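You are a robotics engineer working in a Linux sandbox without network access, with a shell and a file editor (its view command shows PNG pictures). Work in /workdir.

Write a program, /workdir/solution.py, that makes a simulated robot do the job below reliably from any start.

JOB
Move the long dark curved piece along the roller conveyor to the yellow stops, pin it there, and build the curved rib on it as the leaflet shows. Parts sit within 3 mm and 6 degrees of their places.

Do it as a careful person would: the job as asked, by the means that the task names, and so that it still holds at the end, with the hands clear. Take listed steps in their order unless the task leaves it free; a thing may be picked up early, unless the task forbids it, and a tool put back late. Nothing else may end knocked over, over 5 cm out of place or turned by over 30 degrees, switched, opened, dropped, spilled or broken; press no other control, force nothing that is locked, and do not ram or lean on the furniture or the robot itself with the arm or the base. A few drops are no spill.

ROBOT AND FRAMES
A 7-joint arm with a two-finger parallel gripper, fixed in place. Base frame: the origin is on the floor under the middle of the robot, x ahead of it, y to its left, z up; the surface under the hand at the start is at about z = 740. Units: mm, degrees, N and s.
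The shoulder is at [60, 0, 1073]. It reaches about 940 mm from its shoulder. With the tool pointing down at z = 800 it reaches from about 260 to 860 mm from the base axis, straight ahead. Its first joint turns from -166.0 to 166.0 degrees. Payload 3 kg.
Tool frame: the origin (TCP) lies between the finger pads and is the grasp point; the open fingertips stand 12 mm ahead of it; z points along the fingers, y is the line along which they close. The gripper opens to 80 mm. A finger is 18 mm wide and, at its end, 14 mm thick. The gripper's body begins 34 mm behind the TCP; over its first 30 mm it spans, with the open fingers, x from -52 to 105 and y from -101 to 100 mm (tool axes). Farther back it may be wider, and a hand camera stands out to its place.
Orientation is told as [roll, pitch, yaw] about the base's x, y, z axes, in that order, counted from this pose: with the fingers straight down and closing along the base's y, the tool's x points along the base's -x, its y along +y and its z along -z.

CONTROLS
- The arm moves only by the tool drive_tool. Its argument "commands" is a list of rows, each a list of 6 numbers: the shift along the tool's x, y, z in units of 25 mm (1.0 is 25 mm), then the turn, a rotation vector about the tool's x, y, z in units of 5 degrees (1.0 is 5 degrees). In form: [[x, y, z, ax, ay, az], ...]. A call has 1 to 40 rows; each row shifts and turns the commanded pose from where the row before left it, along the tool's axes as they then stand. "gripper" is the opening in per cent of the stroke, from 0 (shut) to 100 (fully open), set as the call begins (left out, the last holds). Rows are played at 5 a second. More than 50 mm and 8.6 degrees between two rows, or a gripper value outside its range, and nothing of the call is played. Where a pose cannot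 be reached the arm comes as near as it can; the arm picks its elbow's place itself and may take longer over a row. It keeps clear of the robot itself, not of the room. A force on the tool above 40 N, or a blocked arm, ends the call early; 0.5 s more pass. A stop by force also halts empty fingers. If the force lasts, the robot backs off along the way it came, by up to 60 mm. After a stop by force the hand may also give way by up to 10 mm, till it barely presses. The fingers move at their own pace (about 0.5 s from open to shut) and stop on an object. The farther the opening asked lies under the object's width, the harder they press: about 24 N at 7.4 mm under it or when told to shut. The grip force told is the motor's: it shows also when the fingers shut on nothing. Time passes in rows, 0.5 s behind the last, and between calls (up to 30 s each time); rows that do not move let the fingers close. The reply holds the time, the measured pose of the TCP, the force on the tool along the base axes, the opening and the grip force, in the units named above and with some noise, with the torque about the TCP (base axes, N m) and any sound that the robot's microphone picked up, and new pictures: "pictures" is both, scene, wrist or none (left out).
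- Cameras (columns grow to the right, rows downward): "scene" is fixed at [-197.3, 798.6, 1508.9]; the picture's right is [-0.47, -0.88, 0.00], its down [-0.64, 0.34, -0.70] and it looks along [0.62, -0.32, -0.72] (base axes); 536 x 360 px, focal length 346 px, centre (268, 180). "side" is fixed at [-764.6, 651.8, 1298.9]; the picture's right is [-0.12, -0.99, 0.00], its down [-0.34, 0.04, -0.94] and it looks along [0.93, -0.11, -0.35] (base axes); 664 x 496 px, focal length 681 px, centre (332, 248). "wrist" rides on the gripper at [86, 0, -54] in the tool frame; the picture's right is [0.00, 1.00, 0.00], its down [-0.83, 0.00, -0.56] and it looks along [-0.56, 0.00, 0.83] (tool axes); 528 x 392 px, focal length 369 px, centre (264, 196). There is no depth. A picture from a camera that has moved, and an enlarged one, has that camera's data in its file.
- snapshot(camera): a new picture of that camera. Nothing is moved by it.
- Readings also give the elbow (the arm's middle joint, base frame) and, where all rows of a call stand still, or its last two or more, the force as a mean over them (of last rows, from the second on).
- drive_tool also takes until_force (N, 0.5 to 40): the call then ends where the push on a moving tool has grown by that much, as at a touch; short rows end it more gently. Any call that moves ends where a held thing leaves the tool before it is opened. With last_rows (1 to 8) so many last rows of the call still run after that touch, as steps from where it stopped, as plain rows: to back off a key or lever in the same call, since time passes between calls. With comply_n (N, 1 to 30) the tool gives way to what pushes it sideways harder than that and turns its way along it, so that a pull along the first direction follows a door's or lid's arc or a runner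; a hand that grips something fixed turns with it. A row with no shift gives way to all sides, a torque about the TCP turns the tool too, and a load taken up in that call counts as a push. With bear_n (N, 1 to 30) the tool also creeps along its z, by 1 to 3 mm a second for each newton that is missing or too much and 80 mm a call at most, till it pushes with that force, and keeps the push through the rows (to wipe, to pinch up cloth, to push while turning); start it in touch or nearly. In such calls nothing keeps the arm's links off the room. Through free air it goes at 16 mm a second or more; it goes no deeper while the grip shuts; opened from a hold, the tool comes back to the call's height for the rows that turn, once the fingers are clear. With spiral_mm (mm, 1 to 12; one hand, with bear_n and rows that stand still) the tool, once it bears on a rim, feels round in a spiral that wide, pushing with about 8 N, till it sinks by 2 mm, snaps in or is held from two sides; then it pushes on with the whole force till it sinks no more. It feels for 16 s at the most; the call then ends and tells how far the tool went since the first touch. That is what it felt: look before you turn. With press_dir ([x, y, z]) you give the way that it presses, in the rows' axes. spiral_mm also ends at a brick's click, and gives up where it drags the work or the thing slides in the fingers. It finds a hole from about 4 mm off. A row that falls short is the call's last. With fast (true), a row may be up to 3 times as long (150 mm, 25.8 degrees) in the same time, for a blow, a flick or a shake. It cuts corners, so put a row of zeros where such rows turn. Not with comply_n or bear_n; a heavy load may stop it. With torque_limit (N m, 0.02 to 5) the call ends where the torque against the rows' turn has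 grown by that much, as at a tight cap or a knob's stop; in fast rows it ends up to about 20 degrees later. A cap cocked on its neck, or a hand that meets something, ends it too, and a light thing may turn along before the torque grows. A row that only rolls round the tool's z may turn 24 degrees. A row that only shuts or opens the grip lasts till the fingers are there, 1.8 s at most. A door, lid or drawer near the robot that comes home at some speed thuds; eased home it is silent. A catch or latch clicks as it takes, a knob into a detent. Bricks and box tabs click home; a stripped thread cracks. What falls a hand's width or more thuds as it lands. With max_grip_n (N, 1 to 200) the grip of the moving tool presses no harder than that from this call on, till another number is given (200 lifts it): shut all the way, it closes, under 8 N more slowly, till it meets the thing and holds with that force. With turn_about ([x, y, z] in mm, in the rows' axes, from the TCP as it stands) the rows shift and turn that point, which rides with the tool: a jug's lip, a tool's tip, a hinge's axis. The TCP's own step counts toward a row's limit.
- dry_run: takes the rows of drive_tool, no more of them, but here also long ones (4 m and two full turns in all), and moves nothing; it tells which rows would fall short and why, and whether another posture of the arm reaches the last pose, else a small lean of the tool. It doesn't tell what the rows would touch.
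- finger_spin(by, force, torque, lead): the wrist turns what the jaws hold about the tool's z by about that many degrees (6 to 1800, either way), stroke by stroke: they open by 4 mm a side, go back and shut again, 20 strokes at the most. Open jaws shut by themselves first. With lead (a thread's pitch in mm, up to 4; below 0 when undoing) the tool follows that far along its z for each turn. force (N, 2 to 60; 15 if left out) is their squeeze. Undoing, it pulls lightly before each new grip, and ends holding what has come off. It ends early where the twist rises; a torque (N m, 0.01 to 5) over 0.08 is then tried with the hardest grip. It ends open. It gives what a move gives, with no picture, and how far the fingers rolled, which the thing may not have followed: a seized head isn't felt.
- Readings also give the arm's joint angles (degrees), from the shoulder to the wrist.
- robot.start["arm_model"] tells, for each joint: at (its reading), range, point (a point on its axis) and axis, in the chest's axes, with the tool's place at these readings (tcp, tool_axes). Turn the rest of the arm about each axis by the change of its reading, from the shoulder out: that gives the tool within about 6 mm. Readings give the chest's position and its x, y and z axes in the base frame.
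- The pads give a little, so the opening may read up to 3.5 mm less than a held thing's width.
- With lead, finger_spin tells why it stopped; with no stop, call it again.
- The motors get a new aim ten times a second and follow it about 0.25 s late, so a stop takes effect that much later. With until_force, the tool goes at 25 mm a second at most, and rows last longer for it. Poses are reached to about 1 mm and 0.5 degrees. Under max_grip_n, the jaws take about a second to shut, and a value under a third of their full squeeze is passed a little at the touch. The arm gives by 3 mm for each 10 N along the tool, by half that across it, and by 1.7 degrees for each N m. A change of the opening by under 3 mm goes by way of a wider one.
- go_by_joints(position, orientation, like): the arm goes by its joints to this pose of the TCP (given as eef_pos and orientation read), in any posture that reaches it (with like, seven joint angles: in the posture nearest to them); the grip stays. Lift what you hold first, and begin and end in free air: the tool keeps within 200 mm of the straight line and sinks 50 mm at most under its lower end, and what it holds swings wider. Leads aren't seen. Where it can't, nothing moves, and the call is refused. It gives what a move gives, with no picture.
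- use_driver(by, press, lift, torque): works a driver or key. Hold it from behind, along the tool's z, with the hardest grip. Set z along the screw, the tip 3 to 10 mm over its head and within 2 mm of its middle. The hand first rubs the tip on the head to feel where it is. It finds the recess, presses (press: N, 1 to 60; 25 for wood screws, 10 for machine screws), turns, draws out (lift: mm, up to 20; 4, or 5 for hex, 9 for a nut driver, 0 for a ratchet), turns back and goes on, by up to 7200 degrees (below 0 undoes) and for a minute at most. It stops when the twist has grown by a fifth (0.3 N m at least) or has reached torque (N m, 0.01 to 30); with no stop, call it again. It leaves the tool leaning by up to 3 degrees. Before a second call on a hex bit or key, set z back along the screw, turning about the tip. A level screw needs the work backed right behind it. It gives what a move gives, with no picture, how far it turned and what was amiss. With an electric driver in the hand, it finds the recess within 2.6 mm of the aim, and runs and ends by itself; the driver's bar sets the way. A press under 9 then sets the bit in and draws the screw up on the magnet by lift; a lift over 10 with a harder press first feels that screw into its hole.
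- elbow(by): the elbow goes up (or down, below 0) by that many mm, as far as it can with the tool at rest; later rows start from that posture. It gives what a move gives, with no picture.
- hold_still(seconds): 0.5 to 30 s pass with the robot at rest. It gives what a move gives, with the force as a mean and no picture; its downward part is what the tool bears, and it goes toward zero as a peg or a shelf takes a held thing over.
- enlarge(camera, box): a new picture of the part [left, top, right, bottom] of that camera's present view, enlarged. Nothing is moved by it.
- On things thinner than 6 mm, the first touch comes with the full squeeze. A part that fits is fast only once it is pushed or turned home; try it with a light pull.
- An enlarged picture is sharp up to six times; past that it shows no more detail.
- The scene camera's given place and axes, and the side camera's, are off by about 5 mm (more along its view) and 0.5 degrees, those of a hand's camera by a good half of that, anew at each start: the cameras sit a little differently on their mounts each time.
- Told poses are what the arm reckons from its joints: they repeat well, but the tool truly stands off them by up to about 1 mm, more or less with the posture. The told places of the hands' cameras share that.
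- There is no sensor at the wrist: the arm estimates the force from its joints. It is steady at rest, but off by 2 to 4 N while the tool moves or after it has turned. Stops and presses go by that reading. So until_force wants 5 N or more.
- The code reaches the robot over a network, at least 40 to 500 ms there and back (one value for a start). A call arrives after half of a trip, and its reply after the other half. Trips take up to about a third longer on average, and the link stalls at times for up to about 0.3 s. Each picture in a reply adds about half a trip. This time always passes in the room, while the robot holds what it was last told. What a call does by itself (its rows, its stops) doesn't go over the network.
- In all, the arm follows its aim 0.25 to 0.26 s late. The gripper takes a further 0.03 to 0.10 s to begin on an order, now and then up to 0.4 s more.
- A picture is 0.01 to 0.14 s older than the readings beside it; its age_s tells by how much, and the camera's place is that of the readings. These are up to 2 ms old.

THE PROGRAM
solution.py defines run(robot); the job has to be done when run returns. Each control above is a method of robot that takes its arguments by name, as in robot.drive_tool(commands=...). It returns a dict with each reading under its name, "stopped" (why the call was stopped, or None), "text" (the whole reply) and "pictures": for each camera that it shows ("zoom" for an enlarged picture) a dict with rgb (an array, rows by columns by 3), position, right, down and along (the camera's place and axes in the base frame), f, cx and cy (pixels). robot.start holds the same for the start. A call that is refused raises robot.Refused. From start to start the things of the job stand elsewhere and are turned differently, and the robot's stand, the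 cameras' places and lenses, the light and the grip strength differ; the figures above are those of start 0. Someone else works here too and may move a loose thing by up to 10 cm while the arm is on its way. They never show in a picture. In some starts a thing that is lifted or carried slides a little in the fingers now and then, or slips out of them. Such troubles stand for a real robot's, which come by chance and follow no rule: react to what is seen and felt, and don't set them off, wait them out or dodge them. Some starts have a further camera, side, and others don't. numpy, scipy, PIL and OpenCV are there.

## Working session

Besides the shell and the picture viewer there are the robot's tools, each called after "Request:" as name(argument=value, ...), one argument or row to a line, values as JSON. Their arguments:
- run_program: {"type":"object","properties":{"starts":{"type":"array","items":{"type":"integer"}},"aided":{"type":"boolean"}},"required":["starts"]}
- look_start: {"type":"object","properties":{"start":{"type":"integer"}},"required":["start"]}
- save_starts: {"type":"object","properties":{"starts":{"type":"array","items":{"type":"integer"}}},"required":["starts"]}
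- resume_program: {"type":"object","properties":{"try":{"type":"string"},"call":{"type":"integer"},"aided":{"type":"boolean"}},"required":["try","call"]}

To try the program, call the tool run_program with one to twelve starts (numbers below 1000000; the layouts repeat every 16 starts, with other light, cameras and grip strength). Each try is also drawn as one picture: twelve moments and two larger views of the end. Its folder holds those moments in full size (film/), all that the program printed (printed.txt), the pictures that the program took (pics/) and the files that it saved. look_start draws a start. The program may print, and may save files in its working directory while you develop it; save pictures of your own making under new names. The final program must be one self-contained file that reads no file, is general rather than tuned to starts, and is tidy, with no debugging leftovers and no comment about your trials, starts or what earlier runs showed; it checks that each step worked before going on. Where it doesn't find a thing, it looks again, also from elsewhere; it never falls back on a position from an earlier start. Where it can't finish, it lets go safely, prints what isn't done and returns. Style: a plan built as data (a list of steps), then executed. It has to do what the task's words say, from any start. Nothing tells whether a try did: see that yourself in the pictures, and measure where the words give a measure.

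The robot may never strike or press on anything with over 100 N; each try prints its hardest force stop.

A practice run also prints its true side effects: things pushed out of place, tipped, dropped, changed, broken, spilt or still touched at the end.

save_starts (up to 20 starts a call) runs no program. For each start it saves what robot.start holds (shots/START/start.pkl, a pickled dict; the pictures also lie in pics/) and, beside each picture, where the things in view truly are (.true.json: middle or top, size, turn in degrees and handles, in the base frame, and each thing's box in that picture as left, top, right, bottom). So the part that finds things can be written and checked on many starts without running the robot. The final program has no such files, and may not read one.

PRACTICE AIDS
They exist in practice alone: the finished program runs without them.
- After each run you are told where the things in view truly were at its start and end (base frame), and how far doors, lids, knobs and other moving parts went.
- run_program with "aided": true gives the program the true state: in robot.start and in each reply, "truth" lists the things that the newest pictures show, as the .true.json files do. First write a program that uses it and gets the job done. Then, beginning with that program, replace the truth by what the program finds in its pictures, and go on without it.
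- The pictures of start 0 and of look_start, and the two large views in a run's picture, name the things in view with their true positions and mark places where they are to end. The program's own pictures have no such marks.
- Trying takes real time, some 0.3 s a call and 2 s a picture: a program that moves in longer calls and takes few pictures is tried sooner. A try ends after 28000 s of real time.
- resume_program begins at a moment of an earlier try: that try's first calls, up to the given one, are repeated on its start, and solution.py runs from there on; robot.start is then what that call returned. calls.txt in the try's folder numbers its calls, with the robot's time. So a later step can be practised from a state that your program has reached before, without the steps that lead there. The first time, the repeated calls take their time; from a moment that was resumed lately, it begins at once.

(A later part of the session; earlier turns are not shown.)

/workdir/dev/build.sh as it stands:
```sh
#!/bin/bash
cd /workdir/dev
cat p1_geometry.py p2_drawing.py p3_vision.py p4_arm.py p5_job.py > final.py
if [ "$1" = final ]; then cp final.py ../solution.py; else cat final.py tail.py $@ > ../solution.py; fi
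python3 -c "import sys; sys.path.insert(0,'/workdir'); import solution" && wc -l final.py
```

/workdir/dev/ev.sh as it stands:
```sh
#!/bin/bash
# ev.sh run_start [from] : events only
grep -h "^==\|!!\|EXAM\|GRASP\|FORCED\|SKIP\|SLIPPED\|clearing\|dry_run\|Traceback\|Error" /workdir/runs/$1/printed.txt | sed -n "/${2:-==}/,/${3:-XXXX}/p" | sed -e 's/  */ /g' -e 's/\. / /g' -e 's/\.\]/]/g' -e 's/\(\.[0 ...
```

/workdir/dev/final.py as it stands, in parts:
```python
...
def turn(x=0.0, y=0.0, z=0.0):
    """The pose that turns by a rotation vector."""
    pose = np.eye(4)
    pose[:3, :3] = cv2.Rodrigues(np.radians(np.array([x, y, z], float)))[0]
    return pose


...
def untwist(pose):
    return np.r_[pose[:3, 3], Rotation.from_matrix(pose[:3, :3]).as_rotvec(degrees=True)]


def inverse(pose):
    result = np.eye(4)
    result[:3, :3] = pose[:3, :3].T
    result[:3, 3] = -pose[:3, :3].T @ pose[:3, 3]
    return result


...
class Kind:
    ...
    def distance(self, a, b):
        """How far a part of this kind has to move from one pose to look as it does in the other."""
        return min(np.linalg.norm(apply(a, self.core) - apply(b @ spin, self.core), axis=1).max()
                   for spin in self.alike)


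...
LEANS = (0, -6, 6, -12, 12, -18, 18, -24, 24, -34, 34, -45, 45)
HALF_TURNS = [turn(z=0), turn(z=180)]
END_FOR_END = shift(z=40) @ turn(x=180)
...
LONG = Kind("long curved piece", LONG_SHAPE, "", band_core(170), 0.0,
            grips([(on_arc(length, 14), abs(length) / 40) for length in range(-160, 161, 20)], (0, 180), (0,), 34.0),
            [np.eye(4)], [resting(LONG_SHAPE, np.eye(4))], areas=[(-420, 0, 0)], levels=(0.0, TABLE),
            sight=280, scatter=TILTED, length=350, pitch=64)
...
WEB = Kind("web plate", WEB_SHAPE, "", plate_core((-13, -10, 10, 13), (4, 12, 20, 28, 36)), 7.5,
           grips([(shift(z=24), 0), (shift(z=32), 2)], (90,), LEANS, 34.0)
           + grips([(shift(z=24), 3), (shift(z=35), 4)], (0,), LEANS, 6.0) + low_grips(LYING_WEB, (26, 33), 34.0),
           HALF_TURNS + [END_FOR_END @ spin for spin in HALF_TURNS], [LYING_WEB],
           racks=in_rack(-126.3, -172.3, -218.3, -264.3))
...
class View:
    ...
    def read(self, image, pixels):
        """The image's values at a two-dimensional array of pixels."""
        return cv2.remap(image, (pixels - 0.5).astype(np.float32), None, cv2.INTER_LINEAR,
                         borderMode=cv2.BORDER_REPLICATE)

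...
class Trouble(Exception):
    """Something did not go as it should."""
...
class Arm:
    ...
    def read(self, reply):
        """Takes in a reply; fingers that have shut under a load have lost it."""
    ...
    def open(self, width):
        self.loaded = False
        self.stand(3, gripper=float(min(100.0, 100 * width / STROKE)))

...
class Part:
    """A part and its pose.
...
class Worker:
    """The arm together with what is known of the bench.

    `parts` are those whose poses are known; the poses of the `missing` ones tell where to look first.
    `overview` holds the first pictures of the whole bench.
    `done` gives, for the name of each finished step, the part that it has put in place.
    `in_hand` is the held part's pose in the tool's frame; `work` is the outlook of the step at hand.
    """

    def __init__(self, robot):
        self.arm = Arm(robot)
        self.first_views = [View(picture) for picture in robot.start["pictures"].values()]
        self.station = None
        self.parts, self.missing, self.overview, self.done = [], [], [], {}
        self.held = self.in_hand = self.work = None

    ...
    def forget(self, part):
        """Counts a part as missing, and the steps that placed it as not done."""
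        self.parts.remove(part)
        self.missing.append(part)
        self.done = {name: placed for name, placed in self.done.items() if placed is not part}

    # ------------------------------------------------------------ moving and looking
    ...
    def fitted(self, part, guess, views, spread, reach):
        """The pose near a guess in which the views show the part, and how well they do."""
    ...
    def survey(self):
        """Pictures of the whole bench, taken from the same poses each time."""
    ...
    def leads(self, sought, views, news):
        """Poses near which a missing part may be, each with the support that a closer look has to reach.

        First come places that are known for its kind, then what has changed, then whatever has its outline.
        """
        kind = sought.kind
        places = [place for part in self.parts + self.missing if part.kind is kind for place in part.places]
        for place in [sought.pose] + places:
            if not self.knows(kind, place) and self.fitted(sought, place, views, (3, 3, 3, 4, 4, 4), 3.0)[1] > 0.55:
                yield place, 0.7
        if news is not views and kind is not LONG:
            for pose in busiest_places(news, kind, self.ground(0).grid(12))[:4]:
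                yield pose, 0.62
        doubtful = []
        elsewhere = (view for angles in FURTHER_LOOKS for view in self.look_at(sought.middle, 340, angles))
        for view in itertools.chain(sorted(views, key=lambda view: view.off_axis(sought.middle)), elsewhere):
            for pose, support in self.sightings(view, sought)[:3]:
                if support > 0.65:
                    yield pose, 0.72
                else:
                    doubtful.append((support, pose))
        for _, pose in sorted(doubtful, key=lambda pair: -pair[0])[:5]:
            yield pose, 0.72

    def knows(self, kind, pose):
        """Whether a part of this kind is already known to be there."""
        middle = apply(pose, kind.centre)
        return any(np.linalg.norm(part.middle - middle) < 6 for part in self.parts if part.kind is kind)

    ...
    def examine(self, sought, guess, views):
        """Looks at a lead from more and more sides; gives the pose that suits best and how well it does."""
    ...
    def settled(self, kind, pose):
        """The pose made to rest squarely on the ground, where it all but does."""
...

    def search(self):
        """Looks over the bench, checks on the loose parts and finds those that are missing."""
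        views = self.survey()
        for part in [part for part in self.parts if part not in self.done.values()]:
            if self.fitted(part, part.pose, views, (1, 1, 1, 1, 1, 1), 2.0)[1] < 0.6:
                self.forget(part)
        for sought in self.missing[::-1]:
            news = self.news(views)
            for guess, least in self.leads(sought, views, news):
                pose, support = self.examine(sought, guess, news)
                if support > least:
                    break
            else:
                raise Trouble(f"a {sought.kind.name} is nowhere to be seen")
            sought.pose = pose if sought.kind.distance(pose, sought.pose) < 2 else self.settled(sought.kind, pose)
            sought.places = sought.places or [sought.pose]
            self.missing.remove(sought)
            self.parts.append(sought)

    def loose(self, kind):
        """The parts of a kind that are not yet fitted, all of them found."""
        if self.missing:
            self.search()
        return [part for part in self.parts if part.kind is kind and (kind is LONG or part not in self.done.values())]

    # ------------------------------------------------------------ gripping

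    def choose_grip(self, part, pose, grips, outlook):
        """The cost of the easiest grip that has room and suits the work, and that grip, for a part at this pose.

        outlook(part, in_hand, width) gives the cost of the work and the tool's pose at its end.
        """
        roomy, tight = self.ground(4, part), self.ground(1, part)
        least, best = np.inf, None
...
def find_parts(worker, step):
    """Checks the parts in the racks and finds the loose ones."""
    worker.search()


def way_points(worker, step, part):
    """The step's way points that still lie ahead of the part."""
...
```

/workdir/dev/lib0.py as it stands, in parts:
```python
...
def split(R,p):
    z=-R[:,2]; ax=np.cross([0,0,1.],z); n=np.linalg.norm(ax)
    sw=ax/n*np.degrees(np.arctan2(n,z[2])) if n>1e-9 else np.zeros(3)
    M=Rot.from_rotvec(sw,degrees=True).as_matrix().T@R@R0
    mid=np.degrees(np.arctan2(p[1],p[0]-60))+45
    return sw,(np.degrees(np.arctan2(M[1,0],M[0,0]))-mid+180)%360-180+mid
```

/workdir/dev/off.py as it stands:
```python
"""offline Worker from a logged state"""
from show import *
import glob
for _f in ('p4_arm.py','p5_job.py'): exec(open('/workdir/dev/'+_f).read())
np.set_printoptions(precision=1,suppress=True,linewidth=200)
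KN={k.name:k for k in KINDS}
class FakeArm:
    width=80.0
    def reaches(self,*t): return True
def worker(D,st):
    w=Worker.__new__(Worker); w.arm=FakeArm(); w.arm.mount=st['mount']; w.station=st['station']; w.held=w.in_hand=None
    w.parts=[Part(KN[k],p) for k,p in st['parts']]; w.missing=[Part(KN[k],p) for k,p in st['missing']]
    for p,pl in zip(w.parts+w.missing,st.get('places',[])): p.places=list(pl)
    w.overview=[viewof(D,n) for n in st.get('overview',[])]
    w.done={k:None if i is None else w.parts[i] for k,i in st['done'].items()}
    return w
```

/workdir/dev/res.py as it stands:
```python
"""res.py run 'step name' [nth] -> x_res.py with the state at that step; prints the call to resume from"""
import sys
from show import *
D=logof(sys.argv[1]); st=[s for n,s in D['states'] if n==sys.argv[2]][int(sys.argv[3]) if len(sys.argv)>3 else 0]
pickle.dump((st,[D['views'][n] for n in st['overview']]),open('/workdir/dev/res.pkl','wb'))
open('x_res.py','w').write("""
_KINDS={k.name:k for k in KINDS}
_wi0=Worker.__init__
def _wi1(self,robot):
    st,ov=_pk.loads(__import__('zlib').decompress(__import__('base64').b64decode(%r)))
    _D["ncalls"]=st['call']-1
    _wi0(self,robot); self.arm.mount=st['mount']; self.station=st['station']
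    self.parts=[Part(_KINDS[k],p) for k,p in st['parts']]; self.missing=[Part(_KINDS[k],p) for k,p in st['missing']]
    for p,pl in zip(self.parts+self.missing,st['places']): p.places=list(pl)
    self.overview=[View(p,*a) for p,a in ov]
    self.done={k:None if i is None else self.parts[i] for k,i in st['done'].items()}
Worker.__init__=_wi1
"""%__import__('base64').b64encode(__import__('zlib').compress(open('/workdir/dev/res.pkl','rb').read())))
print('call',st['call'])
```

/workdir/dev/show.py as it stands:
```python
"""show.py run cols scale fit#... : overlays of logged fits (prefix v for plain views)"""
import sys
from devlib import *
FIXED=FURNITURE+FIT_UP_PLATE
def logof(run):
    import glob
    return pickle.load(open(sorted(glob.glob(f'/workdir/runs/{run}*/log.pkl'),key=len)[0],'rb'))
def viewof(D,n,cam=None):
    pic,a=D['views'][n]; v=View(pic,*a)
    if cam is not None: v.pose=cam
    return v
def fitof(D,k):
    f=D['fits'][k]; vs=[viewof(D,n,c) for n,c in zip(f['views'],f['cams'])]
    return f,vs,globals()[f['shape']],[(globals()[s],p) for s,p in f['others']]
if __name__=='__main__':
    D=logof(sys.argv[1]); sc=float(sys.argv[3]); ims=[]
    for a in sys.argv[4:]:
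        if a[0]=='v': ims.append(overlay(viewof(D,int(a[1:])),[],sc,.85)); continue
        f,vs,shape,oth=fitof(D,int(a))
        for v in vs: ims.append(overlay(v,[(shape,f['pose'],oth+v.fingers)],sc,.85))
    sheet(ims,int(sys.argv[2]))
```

View /workdir/t.png

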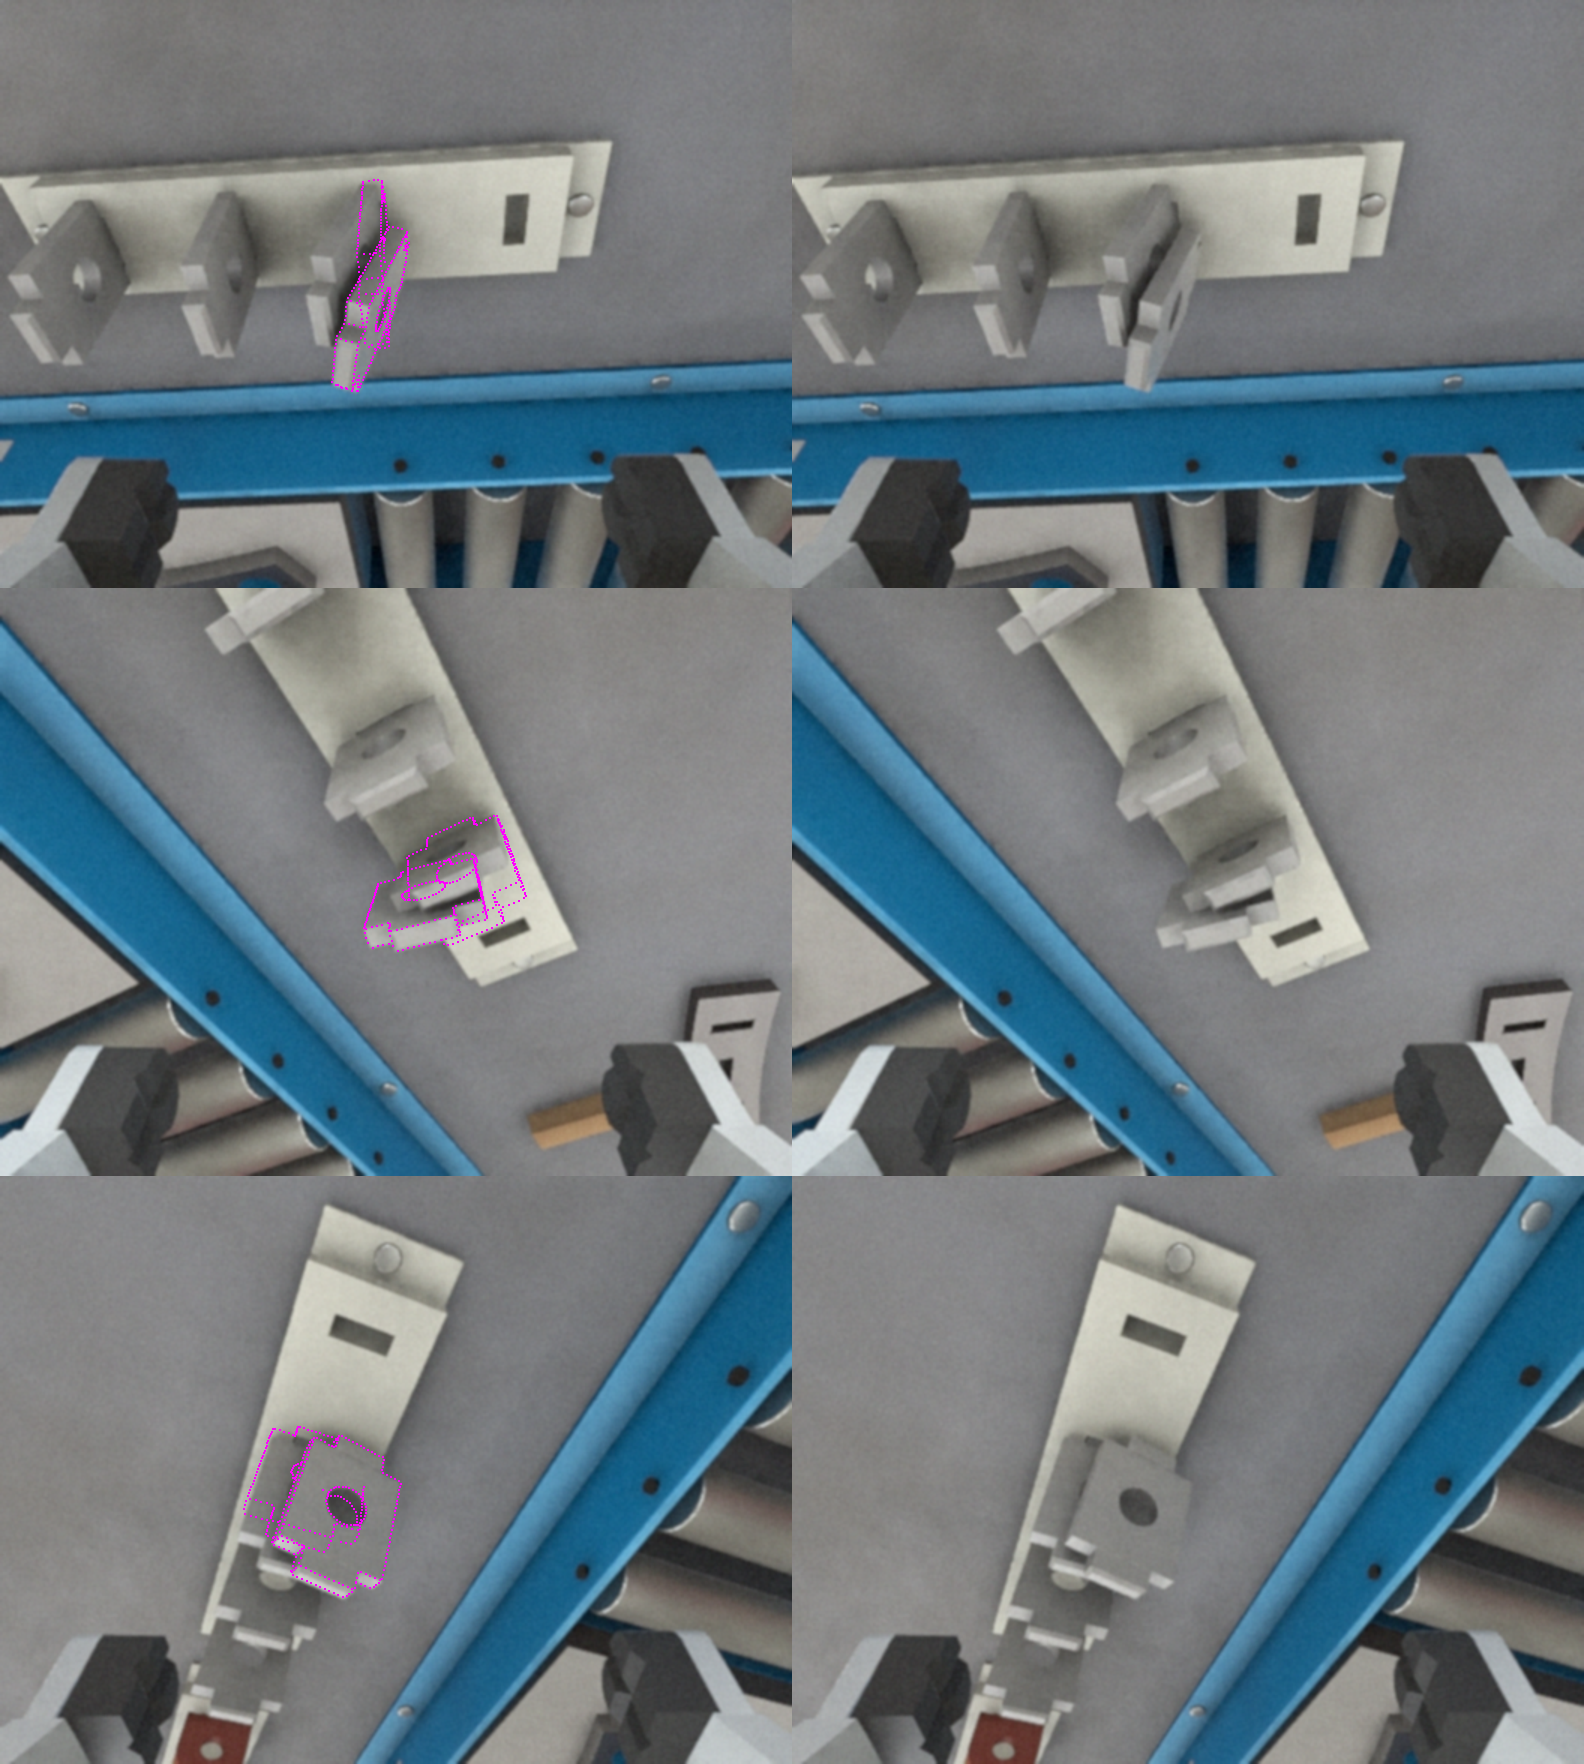

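```bash
cd /workdir/dev; mkdir -p old7; cp p*.py old7/; cat edit.py; python3 - <<'EOF'
import re
f='p5_job.py'; s=open(f).read()
def sub(a,b):
    global s
    assert s.count(a)==1,(s.count(a),a)
    s=s.replace(a,b)
sub('''    `parts` are those whose poses are known; the poses of the `missing` ones tell where to look first.
''','''    `parts` are those whose poses are known; the poses of the `missing` ones tell where to look first.
    `searched` tells that all the missing ones have been looked for.
''')
sub('''        self.station = None
        self.parts, self.missing''','''        self.station, self.searched = None, False
        self.parts, self.missing''')
sub('''        self.missing.append(part)
        self.done =''','''        self.missing.append(part)
        self.searched = False
        self.done =''')
a=s.index('    def search(self):'); b=s.index('    # ------------------------------------------------------------ gripping')
s=s[:a]+'''    def find(self, sought, views):
        """Follows the leads to a missing part until one of them proves true."""
        news = self.news(views)
        for guess, least in self.leads(sought, views, news):
            pose, support = self.examine(sought, guess, news)
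            if support > least:
                sought.pose = pose if sought.kind.distance(pose, sought.pose) < 2 else self.settled(sought.kind, pose)
                sought.places = sought.places or [sought.pose]
                self.missing.remove(sought)
                self.parts.append(sought)
                return

    def search(self):
        """Looks over the bench, checks on the loose parts and looks for those that are missing."""
        views = self.survey()
        for part in [part for part in self.parts if part not in self.done.values()]:
            if self.fitted(part, part.pose, views, (1, 1, 1, 1, 1, 1), 2.0)[1] < 0.6:
                self.forget(part)
        for sought in self.missing[::-1]:
            self.find(sought, views)
        self.searched = True

    def unfitted(self, kind):
        return [part for part in self.parts if part.kind is kind and (kind is LONG or part not in self.done.values())]

    def loose(self, kind):
        """The parts of a kind that are at hand. One that was not found is looked for again when it is needed."""
        if not (self.searched and self.unfitted(kind)):
            self.search()
        if not self.unfitted(kind):
            raise Trouble(f"a {kind.name} is nowhere to be seen")
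        return self.unfitted(kind)

'''+s[b:]
sub('''    """Checks the parts in the racks and finds the loose ones."""
    worker.search()
''','''    """Checks the parts in the racks and finds the loose ones."""
    worker.search()
    if worker.missing:
        raise Trouble(f"a {worker.missing[0].kind.name} is nowhere to be seen")
''')
open(f,'w').write(s)
EOF
python3 res.py 051_start1 'web 1' 1; ./build.sh x_res.py; awk 'length>120' final.py
```

```text
def sub(f,a,b,n=1):
    s=open(f).read(); assert s.count(a)>=1,(f,a); open(f,'w').write(s.replace(a,b) if n==0 else s.replace(a,b,n))
def cut(f,a,b,new=''):
    s=open(f).read(); i=s.index(a); j=s.index(b,i) if b else len(s); open(f,'w').write(s[:i]+new+s[j:])
call 245
1675 final.py
```

Request:
resume_program(
  try="051_start1",
  call=245,
  aided=true,
)

```text
start 1: the program ran to its end; ended at 3178 s after 1083 calls; force stops 0; side effects: none; picture: runs/052_start1/film.png
truly, at the start (base frame, mm): long dark curved piece middle [398.0, 589.0, 792.0], turned -45.0 degrees; short curved strip middle [224.0, 459.0, 744.0], turned -50.0 degrees; web plate middle [404.0, 360.0, 771.0], turned 45.0 degrees; web plate middle [436.0, 327.0, 771.0], turned 45.0 degrees; web plate middle [469.0, 295.0, 771.0], turned 45.0 degrees; web plate middle [501.0, 262.0, 771.0], turned 45.0 degrees; fixing lug middle [561.0, 202.0, 764.0], turned 45.0 degrees; lifting eye middle [594.0, 170.0, 773.0], turned 45.0 degrees; fixing lug middle [627.0, 137.0, 764.0], turned 45.0 degrees; locating pin middle [617.0, 268.0, 768.0], turned -90.0 degrees; locating pin middle [675.0, 82.0, 767.0], turned 14.0 degrees
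truly, at the end (base frame, mm): long dark curved piece middle [711.0, 293.0, 792.0], turned -45.0 degrees; short curved strip middle [224.0, 459.0, 744.0], turned -50.0 degrees; web plate middle [783.0, 230.0, 816.0], turned 33.0 degrees; web plate middle [441.0, 323.0, 771.0], turned 45.0 degrees; web plate middle [745.0, 281.0, 816.0], turned 41.0 degrees; web plate middle [699.0, 326.0, 816.0], turned -131.0 degrees; fixing lug middle [561.0, 202.0, 764.0], turned 45.0 degrees; lifting eye middle [594.0, 170.0, 773.0], turned 45.0 degrees; fixing lug middle [627.0, 137.0, 764.0], turned 45.0 degrees; locating pin middle [812.0, 177.0, 800.0], turned -99.0 degrees; locating pin middle [595.0, 394.0, 800.0], turned -63.0 degrees; conveyor roller middle [414.0, 590.0, 776.0], turned to 744.2 degrees (shut 0.0, open 360.0); conveyor roller middle [386.0, 619.0, 776.0], turned to 592.7 degrees (shut 0.0, open 360.0); conveyor roller middle [442.0, 562.0, 776.0], turned to 866.1 degrees (shut 0.0, open 360.0); conveyor roller middle [357.0, 647.0, 776.0], turned to 440.8 degrees (shut 0.0, open 360.0); conveyor roller middle [470.0, 534.0, 776.0], turned to 999.3 degrees (shut 0.0, open 360.0)
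truly, parts that move: conveyor roller turns from 0 (shut) to 360 (open) degrees: 0 at the start, 0 to 1451.6 on the way, 1451.6 at the end; conveyor roller turns from 0 (shut) to 360 (open) degrees: 0 at the start, -0.7 to 1125.9 on the way, 1125.9 at the end; conveyor roller turns from 0 (shut) to 360 (open) degrees: 0 at the start, -0.1 to 1058.1 on the way, 1058.1 at the end; conveyor roller turns from 0 (shut) to 360 (open) degrees: 0 at the start, 0 to 1451.6 on the way, 1451.6 at the end; conveyor roller turns from 0 (shut) to 360 (open) degrees: -0 at the start, -0.5 to 999.3 on the way, 999.3 at the end; conveyor roller turns from 0 (shut) to 360 (open) degrees: -0 at the start, -0.4 to 866.1 on the way, 866.1 at the end; conveyor roller turns from 0 (shut) to 360 (open) degrees: -0 at the start, -0 to 111.7 on the way, 111.7 at the end; conveyor roller turns from 0 (shut) to 360 (open) degrees: -0 at the start, -0 to 275.5 on the way, 275.5 at the end
                                                                                                                                                                                                                                                                                                                                                                                                                                                                                                                                                                                                                                                                                                                                                                                                                                                                                                                                                                                                                                                                                                                                                                                                                                                                                                                                                                                                                                                                               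                                                                                                                                                                                                                                                                                                                                                                                                                                                                                                                                                                                         .
SLIPS [] TROUBLES ['web 4: a web plate is nowhere to be seen', 'web 4: a web plate is nowhere to be seen', 'web 4: a web plate is nowhere to be seen', 'web 4: a web plate is nowhere to be seen', 'web 4: a web plate is nowhere to be seen', 'web 4: a web plate is nowhere to be seen', 'web 4: a web plate is nowhere to be seen', 'web 4: a web plate is nowhere to be seen'] LEFT ['web 4', 'check the pins and webs', 'short strip', 'lug 1', 'lug 2', 'lifting eye', 'check the rib'] cpu 806 calls 776 views 371
```

```bash
cd /workdir/dev; ./ev.sh 052_start1 | cut -c1-200 | head -110
```

```text
== web 1 (call 245, cpu 1)
 EXAM#0 web plate guess [-220 -132 -56] -> [-211 -149 9 -129 -106 15] tilt 164 sup 0.7 views 3 true err 0.8 tilt 16
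 EXAM#1 web plate guess [-212 -164 1] -> [-211 -183 6 -172 1 -31] tilt 159 sup 0.3 views 3 true err 23.7 tilt 16
 EXAM#2 web plate guess [128 -0 0] -> [106 -2 28 18 96 -10] tilt 97 sup 0.3 views 3 true err 296.8 tilt 0
 EXAM#3 web plate guess [-128 -0 0] -> [-132 -6 28 -124 -21 -119] tilt 93 sup 0.3 views 3 true err 165.5 tilt 0
 EXAM#4 web plate guess [ 4 16 0] -> [ 27 11 25 -127 1 118] tilt 94 sup 0.3 views 3 true err 221.5 tilt 0
 EXAM#5 web plate guess [ 177 -149 -42] -> [ 177 -149 -41 69 73 66] tilt 92 sup 0.5 views 3 true err 323.9 tilt 0
 EXAM#6 web plate guess [-487 26 6] -> [-474 33 23 89 -57 33] tilt 104 sup 0.4 views 3 true err 308.1 tilt 16
 EXAM#7 web plate guess [-369 -60 7] -> [-396 -61 16 11 92 12] tilt 93 sup 0.5 views 3 true err 182.6 tilt 16
 EXAM#8 web plate guess [-443 -60 6] -> [-466 -54 18 -59 85 84] tilt 91 sup 0.4 views 3 true err 275.1 tilt 16
 EXAM#9 web plate guess [ 185 -154 -43] -> [ 168 -128 -38 36 56 20] tilt 66 sup 0.3 views 3 true err 312.5 tilt 0
 GRASP web plate at [-211.4 -148.9 9.1 -129.0 -105.8 14.7] grip [ 0 -0 16 -127.2 127.2 0 ] w 34.0 cost 0.0 play 14.0 feel False
== web 2 (call 377, cpu 87)
 GRASP web plate at [-172.3 -159.5 -37.3 -0 -0 90 ] grip [ 0 0 24 0 -0 90] w 34.0 cost 0.0 play 14.0 feel False
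== web 3 (call 393, cpu 89)
 GRASP web plate at [-126.3 -159.5 -37.3 -0 -0 90 ] grip [ 0 0 24 0 -0 90] w 34.0 cost 0.0 play 14.0 feel False
== web 4 (call 408, cpu 90)
 EXAM#10 web plate guess [-52 16 -0] -> [ -48 6 32 127 1 -124] tilt 91 sup 0.3 views 3 true err 42.1 tilt 0
 EXAM#11 web plate guess [76 12 -0] -> [ 71 33 10 -32 -55 152] tilt 45 sup 0.5 views 3 true err 29.9 tilt 0
 EXAM#12 web plate guess [12 20 -0] -> [ 8 38 10 -19 -59 163] tilt 42 sup 0.5 views 3 true err 30.1 tilt 0
 EXAM#13 web plate guess [128 -0 -0] -> [ 146 -14 23 -109 13 119] tilt 84 sup 0.4 views 3 true err 39.5 tilt 0
 EXAM#14 web plate guess [ 181 -151 -43] -> [ 215 -176 -31 -48 -95 -95] tilt 90 sup 0.3 views 3 true err 218.3 tilt 0
 EXAM#15 web plate guess [-418 -217 -40] -> [-403 -203 -32 5 -51 161] tilt 35 sup 0.3 views 3 true err 199.2 tilt 16
 EXAM#16 web plate guess [-406 -60 6] -> [-393 -58 15 -64 -58 -70] tilt 80 sup 0.4 views 3 true err 221.1 tilt 16
 EXAM#17 web plate guess [-28 12 59] -> [ -3 10 50 1 -169 -54] tilt 144 sup 0.4 views 3 true err 28.3 tilt 0
 EXAM#18 web plate guess [ 186 -150 -42] -> [ 218 -159 -36 -10 -43 91] tilt 40 sup 0.3 views 3 true err 220.0 tilt 0
 EXAM#19 web plate guess [-442 -60 6] -> [-437 -14 17 59 76 -81] tilt 86 sup 0.4 views 3 true err 259.8 tilt 16
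!! trouble: a web plate is nowhere to be seen
== web 4 (call 522, cpu 173)
 EXAM#20 web plate guess [-52 16 -0] -> [-49 12 23 3 -82 10] tilt 82 sup 0.3 views 3 true err 41.1 tilt 0
 EXAM#21 web plate guess [76 16 -0] -> [ 70 29 13 40 -10 -11] tilt 41 sup 0.4 views 3 true err 30.6 tilt 0
 EXAM#22 web plate guess [12 20 -0] -> [ 6 29 11 32 -15 -3] tilt 36 sup 0.3 views 3 true err 32.6 tilt 0
 EXAM#23 web plate guess [120 -0 -0] -> [121 -1 -5 -4 1 -5] tilt 5 sup 0.3 views 3 true err 33.0 tilt 0
 EXAM#24 web plate guess [-419 -217 -40] -> [-381 -248 -35 12 -74 -30] tilt 74 sup 0.2 views 3 true err 207.6 tilt 16
 EXAM#25 web plate guess [-28 8 59] -> [ -7 14 43 5 156 51] tilt 140 sup 0.4 views 3 true err 29.4 tilt 0
 EXAM#26 web plate guess [-406 -59 6] -> [-397 -60 29 -70 -57 -65] tilt 84 sup 0.0 views 3 true err 225.0 tilt 16
 EXAM#27 web plate guess [-444 -59 6] -> [-461 -53 27 -60 86 84] tilt 92 sup 0.0 views 3 true err 283.5 tilt 16
 EXAM#28 web plate guess [-446 -61 4] -> [-431 -55 20 -65 74 76] tilt 89 sup 0.4 views 5 true err 255.3 tilt 16
!! trouble: a web plate is nowhere to be seen
== web 4 (call 630, cpu 272)
 EXAM#29 web plate guess [-52 16 -0] -> [ -50 11 22 123 5 -121] tilt 91 sup 0.3 views 3 true err 42.5 tilt 0
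 EXAM#30 web plate guess [12 20 -0] -> [ 7 38 10 -33 -58 159] tilt 45 sup 0.4 views 3 true err 30.7 tilt 0
 EXAM#31 web plate guess [80 16 -0] -> [ 53 8 42 -138 19 -28] tilt 136 sup 0.4 views 3 true err 29.7 tilt 0
 EXAM#32 web plate guess [124 -0 -0] -> [114 -6 43 29 166 7] tilt 168 sup 0.4 views 3 true err 31.8 tilt 0
 EXAM#33 web plate guess [ 181 -149 -42] -> [ 181 -149 -41 74 74 68] tilt 96 sup 0.4 views 5 true err 208.4 tilt 0
 EXAM#34 web plate guess [ 47 -11 58] -> [ 68 4 22 -26 -11 164] tilt 20 sup 0.4 views 3 true err 39.7 tilt 0
 EXAM#35 web plate guess [-443 -59 6] -> [-435 -19 24 62 77 -79] tilt 89 sup 0.0 views 3 true err 257.6 tilt 16
 EXAM#36 web plate guess [ -21 -161 5] -> [ 6 -176 -17 -71 -60 -72] tilt 86 sup 0.3 views 3 true err 189.2 tilt 0
 EXAM#37 web plate guess [-406 -60 6] -> [-392 -55 27 -70 75 71] tilt 93 sup 0.0 views 3 true err 223.7 tilt 16
 EXAM#38 web plate guess [ 186 -150 -42] -> [ 191 -133 -22 -0 61 -169] tilt 39 sup 0.3 views 3 true err 191.7 tilt 0
!! trouble: a web plate is nowhere to be seen
== web 4 (call 750, cpu 377)
 EXAM#39 web plate guess [-52 16 -0] -> [ -46 12 28 5 -106 9] tilt 106 sup 0.3 views 3 true err 37.9 tilt 0
 EXAM#40 web plate guess [76 12 -0] -> [ 69 31 12 39 -18 -13] tilt 43 sup 0.4 views 3 true err 29.3 tilt 0
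 EXAM#41 web plate guess [12 20 -0] -> [ 5 37 11 40 -7 -3] tilt 41 sup 0.5 views 3 true err 30.8 tilt 0
 EXAM#42 web plate guess [124 -0 -0] -> [108 -2 31 131 -28 109] tilt 101 sup 0.3 views 3 true err 39.8 tilt 0
 EXAM#43 web plate guess [ 186 -150 -42] -> [ 166 -133 -32 -101 38 -110] tilt 87 sup 0.4 views 3 true err 185.6 tilt 0
 EXAM#44 web plate guess [-443 -59 6] -> [-425 -55 23 -65 75 75] tilt 90 sup 0.5 views 5 true err 250.0 tilt 16
 EXAM#45 web plate guess [-418 -217 -40] -> [-374 -216 -24 14 -96 -39] tilt 95 sup 0.3 views 3 true err 188.8 tilt 16
 EXAM#46 web plate guess [ -22 -161 5] -> [ 3 -181 -11 133 -7 -113] tilt 99 sup 0.3 views 3 true err 196.2 tilt 16
 EXAM#47 web plate guess [-28 8 58] -> [ -4 10 50 -174 6 -26] tilt 163 sup 0.4 views 3 true err 35.5 tilt 0
!! trouble: a web plate is nowhere to be seen
== web 4 (call 860, cpu 472)
 EXAM#48 web plate guess [-52 16 -0] -> [ -46 11 25 5 -103 8] tilt 103 sup 0.3 views 3 true err 39.2 tilt 0
 EXAM#49 web plate guess [12 20 -0] -> [ 5 37 11 -27 -58 161] tilt 44 sup 0.4 views 3 true err 29.6 tilt 0
 EXAM#50 web plate guess [76 16 -0] -> [ 58 3 39 -142 1 -37] tilt 136 sup 0.3 views 3 true err 29.4 tilt 0
 EXAM#51 web plate guess [116 -0 -0] -> [136 -12 18 9 -66 -25] tilt 66 sup 0.4 views 3 true err 34.9 tilt 0
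 EXAM#52 web plate guess [ 181 -149 -42] -> [ 181 -149 -43 72 72 68] tilt 94 sup 0.4 views 5 true err 208.7 tilt 0
 EXAM#53 web plate guess [-443 -65 5] -> [-430 -56 27 -64 74 76] tilt 88 sup 0.0 views 5 true err 254.7 tilt 16
 EXAM#54 web plate guess [-480 -59 6] -> [-494 -57 23 -79 49 51] tilt 88 sup 0.0 views 3 true err 310.8 tilt 16
 EXAM#55 web plate guess [ 187 -150 -42] -> [ 170 -134 -30 35 57 20] tilt 66 sup 0.3 views 3 true err 189.1 tilt 0
 EXAM#56 web plate guess [-28 8 59] -> [ 9 4 56 -176 1 9] tilt 173 sup 0.4 views 3 true err 35.1 tilt 0
 EXAM#57 web plate guess [-442 -60 6] -> [-424 -54 27 -69 79 73] tilt 95 sup 0.0 views 3 true err 249.9 tilt 16
 EXAM#58 web plate guess [ -21 -161 6] -> [ 6 -162 -33 3 8 93] tilt 8 sup 0.4 views 3 true err 192.7 tilt 0
!! trouble: a web plate is nowhere to be seen
== web 4 (call 997, cpu 573)
 EXAM#59 web plate guess [-52 16 -0] -> [ -40 12 25 124 5 -121] tilt 92 sup 0.4 views 3 true err 33.4 tilt 0
 EXAM#60 web plate guess [12 20 -0] -> [ 1 36 12 -14 -60 166] tilt 41 sup 0.5 views 3 true err 28.4 tilt 0
 EXAM#61 web plate guess [76 12 -0] -> [ 69 32 11 39 -19 -14] tilt 44 sup 0.5 views 3 true err 29.4 tilt 0
 EXAM#62 web plate guess [120 -0 -0] -> [142 -12 9 -79 6 139] tilt 59 sup 0.4 views 3 true err 39.1 tilt 0
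 EXAM#63 web plate guess [ -21 -160 5] -> [ 10 -158 6 130 -117 -2] tilt 174 sup 0.4 views 3 true err 191.8 tilt 0
 EXAM#64 web plate guess [-418 -217 -40] -> [-377 -250 -34 15 -66 -28] tilt 66 sup 0.2 views 3 true err 204.7 tilt 16
 EXAM#65 web plate guess [ 185 -154 -43] -> [ 213 -160 -29 -8 -47 93] tilt 42 sup 0.3 views 3 true err 218.6 tilt 0
 EXAM#66 web plate guess [-442 -60 6] -> [-457 -56 25 -83 51 51] tilt 93 sup 0.0 views 3 true err 277.9 tilt 16
 EXAM#67 web plate guess [-28 8 57] -> [ 8 7 16 6 -5 -6] tilt 8 sup 0.4 views 3 true err 35.9 tilt 0
!! trouble: a web plate is nowhere to be seen
== web 4 (call 1099, cpu 645)
 EXAM#68 web plate guess [-52 16 -0] -> [ -52 10 20 127 6 -116] tilt 95 sup 0.4 views 3 true err 45.2 tilt 0
 EXAM#69 web plate guess [12 20 -0] -> [ 8 38 18 -17 -60 164] tilt 42 sup 0.4 views 3 true err 30.2 tilt 0
 EXAM#70 web plate guess [76 12 -0] -> [ 73 30 12 39 -22 -15] tilt 45 sup 0.5 views 3 true err 31.8 tilt 0
 EXAM#71 web plate guess [128 -0 -0] -> [ 147 -13 13 -102 11 124] tilt 78 sup 0.4 views 3 true err 42.2 tilt 0
 EXAM#72 web plate guess [-480 -60 5] -> [-476 -53 13 -64 83 80] tilt 93 sup 0.4 views 3 true err 295.1 tilt 16
 EXAM#73 web plate guess [-28 8 58] -> [ -7 10 55 3 161 5] tilt 161 sup 0.3 views 3 true err 35.3 tilt 0
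 EXAM#74 web plate guess [ -22 -161 5] -> [ 8 -173 6 171 2 26] tilt 161 sup 0.3 views 3 true err 206.8 tilt 0
 EXAM#75 web plate guess [ 187 -150 -42] -> [ 186 -152 -45 75 65 67] tilt 92 sup 0.4 views 3 true err 216.0 tilt 0
 EXAM#76 web plate guess [-444 -59 6] -> [-424 -55 24 -65 75 75] tilt 90 sup 0.0 views 5 true err 249.8 tilt 16
!! trouble: a web plate is nowhere to be seen
== web 4 (call 1210, cpu 725)
 EXAM#77 web plate guess [-52 16 -0] -> [ -60 31 13 13 61 -166] tilt 41 sup 0.3 views 3 true err 31.9 tilt 0
 EXAM#78 web plate guess [12 20 -0] -> [ 8 35 13 -26 -59 161] tilt 44 sup 0.4 views 3 true err 31.7 tilt 0
 EXAM#79 web plate guess [76 12 -0] -> [ 67 31 12 -16 -58 158] tilt 42 sup 0.5 views 3 true err 30.3 tilt 0
 EXAM#80 web plate guess [124 -0 -0] -> [ 141 -14 26 -117 14 120] tilt 89 sup 0.4 views 3 true err 36.1 tilt 0
 EXAM#81 web plate guess [ 181 -149 -42] -> [ 181 -148 -43 71 72 68] tilt 93 sup 0.5 views 3 true err 208.5 tilt 0
 EXAM#82 web plate guess [-443 -60 6] -> [-426 -53 12 -63 73 76] tilt 87 sup 0.5 views 5 true err 250.7 tilt 16
 EXAM#83 web plate guess [ 186 -150 -42] -> [ 198 -173 -7 -104 94 -9] tilt 140 sup 0.3 views 3 true err 219.9 tilt 0
 EXAM#84 web plate guess [-325 27 6] -> [-321 32 13 80 -44 47] tilt 88 sup 0.4 views 3 true err 205.6 tilt 16
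 EXAM#85 web plate guess [27 8 57] -> [53 3 17 6 5 -8] tilt 8 sup 0.4 views 3 true err 34.3 tilt 0
 EXAM#86 web plate guess [-405 -60 6] -> [-386 -55 21 -65 71 74] tilt 87 sup 0.4 views 3 true err 217.8 tilt 16
!! trouble: a web plate is nowhere to be seen
```

```bash
cd /workdir/dev; ./build.sh final; cat > a32.py <<'EOF'
from off import *
D=logof('052_start1')
for k in (0,1):
    sv=D['surveys'][k]; w=worker(D,sv['state']); views=[viewof(D,n) for n in sv['views']]
    if k==0: w.parts.append(Part(WEB,D['exams'][0]['out'][0]))
    p=w.missing[-1]
    for r in range(4):
      out=[]
      for lean in (0,-16,-8,8,16):
        g=w.station@WEB.racks[r]@turn(x=lean)
        pose,s=w.fitted(p,g,views,(3,3,3,4,4,4),3.0); out.append(round(s,2))
        if r==2 and s>.55: print('   ',lean,untwist(inverse(w.station@WEB.racks[r])@pose))
      print(k,r,w.knows(WEB,w.station@WEB.racks[r]),out)
EOF
python3 a32.py; python3 res.py 052_start1 'web 4' 0
```

```text
1675 final.py
0 0 True [0.0, 0.52, 0.58, 0.57, 0.5]
0 1 True [0.0, 0.47, 0.54, 0.59, 0.48]
    8 [ 1.7 -0.4  1.   8.2 -0.6 -2.2]
    16 [ 0.4 -1.2  0.9 16.1 -0.  -0.3]
0 2 True [0.0, 0.34, 0.39, 0.63, 0.7]
0 3 False [0.18, 0.27, 0.21, 0.14, 0.25]
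1 0 False [0.2, 0.15, 0.29, 0.25, 0.18]
1 1 False [0.39, 0.15, 0.17, 0.33, 0.23]
    16 [ 0.  -1.6  1.2 15.4  0.3  0.1]
1 2 False [0.45, 0.35, 0.42, 0.51, 0.73]
1 3 False [0.21, 0.26, 0.22, 0.19, 0.27]
call 408
```

```bash
cd /workdir/dev; python3 - <<'EOF'
from edit import *
sub('p5_job.py','''for place in part.places]
        for place in [sought.pose] + places:''','''for place in part.places]
        leaning = [self.station @ rack @ turn(x=lean) for rack in kind.racks for lean in (-RACK_PLAY, RACK_PLAY)]
        for place in [sought.pose] + places + leaning:''')
sub('p2_drawing.py','''HALF_TURNS = [''','''RACK_PLAY = 15.0
HALF_TURNS = [''')
EOF
./build.sh x_res.py; awk 'length>120' final.py
```

```text
1677 final.py
```

Request:
resume_program(
  try="052_start1",
  call=408,
)

```text
start 1: the program ran to its end; ended at 1109 s after 120 calls; force stops 0; side effects: none; picture: runs/053_start1/film.png
truly, at the start (base frame, mm): long dark curved piece middle [398.0, 589.0, 792.0], turned -45.0 degrees; short curved strip middle [224.0, 459.0, 744.0], turned -50.0 degrees; web plate middle [404.0, 360.0, 771.0], turned 45.0 degrees; web plate middle [436.0, 327.0, 771.0], turned 45.0 degrees; web plate middle [469.0, 295.0, 771.0], turned 45.0 degrees; web plate middle [501.0, 262.0, 771.0], turned 45.0 degrees; fixing lug middle [561.0, 202.0, 764.0], turned 45.0 degrees; lifting eye middle [594.0, 170.0, 773.0], turned 45.0 degrees; fixing lug middle [627.0, 137.0, 764.0], turned 45.0 degrees; locating pin middle [617.0, 268.0, 768.0], turned -90.0 degrees; locating pin middle [675.0, 82.0, 767.0], turned 14.0 degrees
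truly, at the end (base frame, mm): long dark curved piece middle [711.0, 293.0, 792.0], turned -45.0 degrees; short curved strip middle [717.0, 299.0, 840.0], turned -45.0 degrees; web plate middle [782.0, 230.0, 816.0], turned 33.0 degrees; web plate middle [647.0, 364.0, 816.0], turned -123.0 degrees; web plate middle [744.0, 281.0, 816.0], turned 41.0 degrees; web plate middle [699.0, 326.0, 816.0], turned -131.0 degrees; fixing lug middle [765.0, 256.0, 857.0], turned 127.0 degrees; lifting eye middle [722.0, 305.0, 866.0], turned -45.0 degrees; fixing lug middle [673.0, 346.0, 857.0], turned -37.0 degrees; locating pin middle [811.0, 178.0, 800.0], turned -99.0 degrees; locating pin middle [595.0, 394.0, 800.0], turned -63.0 degrees; conveyor roller middle [555.0, 449.0, 776.0], turned to 1451.6 degrees (shut 0.0, open 360.0); conveyor roller middle [527.0, 477.0, 776.0], turned to 1125.9 degrees (shut 0.0, open 360.0); conveyor roller middle [499.0, 505.0, 776.0], turned to 1058.1 degrees (shut 0.0, open 360.0); curved rib leaflet middle [797.0, 599.0, 873.0], turned -46.0 degrees
truly, parts that move: conveyor roller turns from 0 (shut) to 360 (open) degrees: 1451.6 at the start, 1451.6 to 1451.6 on the way, 1451.6 at the end; conveyor roller turns from 0 (shut) to 360 (open) degrees: 1125.9 at the start, 1125.9 to 1125.9 on the way, 1125.9 at the end; conveyor roller turns from 0 (shut) to 360 (open) degrees: 1058.1 at the start, 1058.1 to 1058.1 on the way, 1058.1 at the end; conveyor roller turns from 0 (shut) to 360 (open) degrees: 999.3 at the start, 999.3 to 999.3 on the way, 999.3 at the end; conveyor roller turns from 0 (shut) to 360 (open) degrees: 866.1 at the start, 866.1 to 866.1 on the way, 866.1 at the end; conveyor roller turns from 0 (shut) to 360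 (open) degrees: 275.5 at the start, 275.5 to 275.5 on the way, 275.5 at the end; conveyor roller turns from 0 (shut) to 360 (open) degrees: 111.7 at the start, 111.7 to 111.7 on the way, 111.7 at the end; conveyor roller turns from 0 (shut) to 360 (open) degrees: 440.8 at the start, 440.8 to 440.8 on the way, 440.8 at the end
it#67 EYE_SHAPE v[34, 35, 36] sup 0.87 at [ 0.3  27.16 55.82  0.07  0.03  0.64] moved [ 0.03  0.56 -0.03  0.07 -0.04  0.54]
The rib is built.
.                                                                                                                                                                                                                                                                                                                                                                                                                                                                                                                                                                                                                                                                                                                                                                                                                                                                                                                                                                                                                                                                                                                                                                                                                                                                                                                                                                                                                                                                                                                                                                                                                                                                                                                                                                                                                                                                                                                                                                                                        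                                                                                                                                                                                                                                                                                                                                                                                    .
SLIPS [] TROUBLES [] LEFT [] cpu 19 calls 105 views 37
```

```bash
cd /workdir/dev; ./build.sh final; cmp final.py ../solution.py && echo same; awk 'length>120' final.py; python3 -m pyflakes final.py 2>&1 | head; python3 - <<'EOF'
import ast,re,collections
s=open('/workdir/solution.py').read(); t=ast.parse(s)
names=set()
for n in ast.walk(t):
    if isinstance(n,(ast.FunctionDef,ast.ClassDef)): names.add(n.name)
    if isinstance(n,ast.Name) and isinstance(n.ctx,ast.Store): names.add(n.id)
    if isinstance(n,ast.alias): names.add((n.asname or n.name).split('.')[0])
print('used once:',[n for n in names if len(re.findall(r'\b'+re.escape(n)+r'\b',s))<2])
print([l for l in s.splitlines() if re.search(r'truth|open\(.*["\']|pickle|debug|trial',l)])
EOF
head -20 final.py; cat judge.py
```

```text
1677 final.py
same
python3.13: No module named pyflakes
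used once: []
[]
"""Builds the curved rib: slides the long piece to the stops, pins it, then fits webs, strip, lugs and eye.

The plan is the list PLAN at the end. Parts are located by laying the edges of their drawings on the wrist camera's
pictures. A step that goes wrong raises Trouble; the hand is then emptied, lost parts are looked for again, and the
first step that is not done is taken up anew.

Units are mm, degrees and N. A pose is a 4 x 4 matrix in the base frame unless its name says otherwise.
"""
import collections
import copy
import functools
import itertools
from dataclasses import dataclass, field, replace

import cv2
import numpy as np
from scipy import ndimage
from scipy.optimize import least_squares
from scipy.spatial.transform import Rotation

"""judge.py run : events per start"""
import sys,glob,re,collections
for r in sorted(glob.glob('/workdir/runs/%s_*'%sys.argv[1]),key=lambda r:int(r.split('start')[-1])):
    T=open(r+'/printed.txt').read()
    tr=[l for l in T.splitlines() if re.match(r'^(find|long piece|pin \d|web \d|check the|short strip|lug \d|lifting eye|clearing|Not done|Traceback)',l)]
    print(r.split('/')[-1],'BUILT' if 'The rib is built' in T else 'FAILED',[l[:60] for l in tr])
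```

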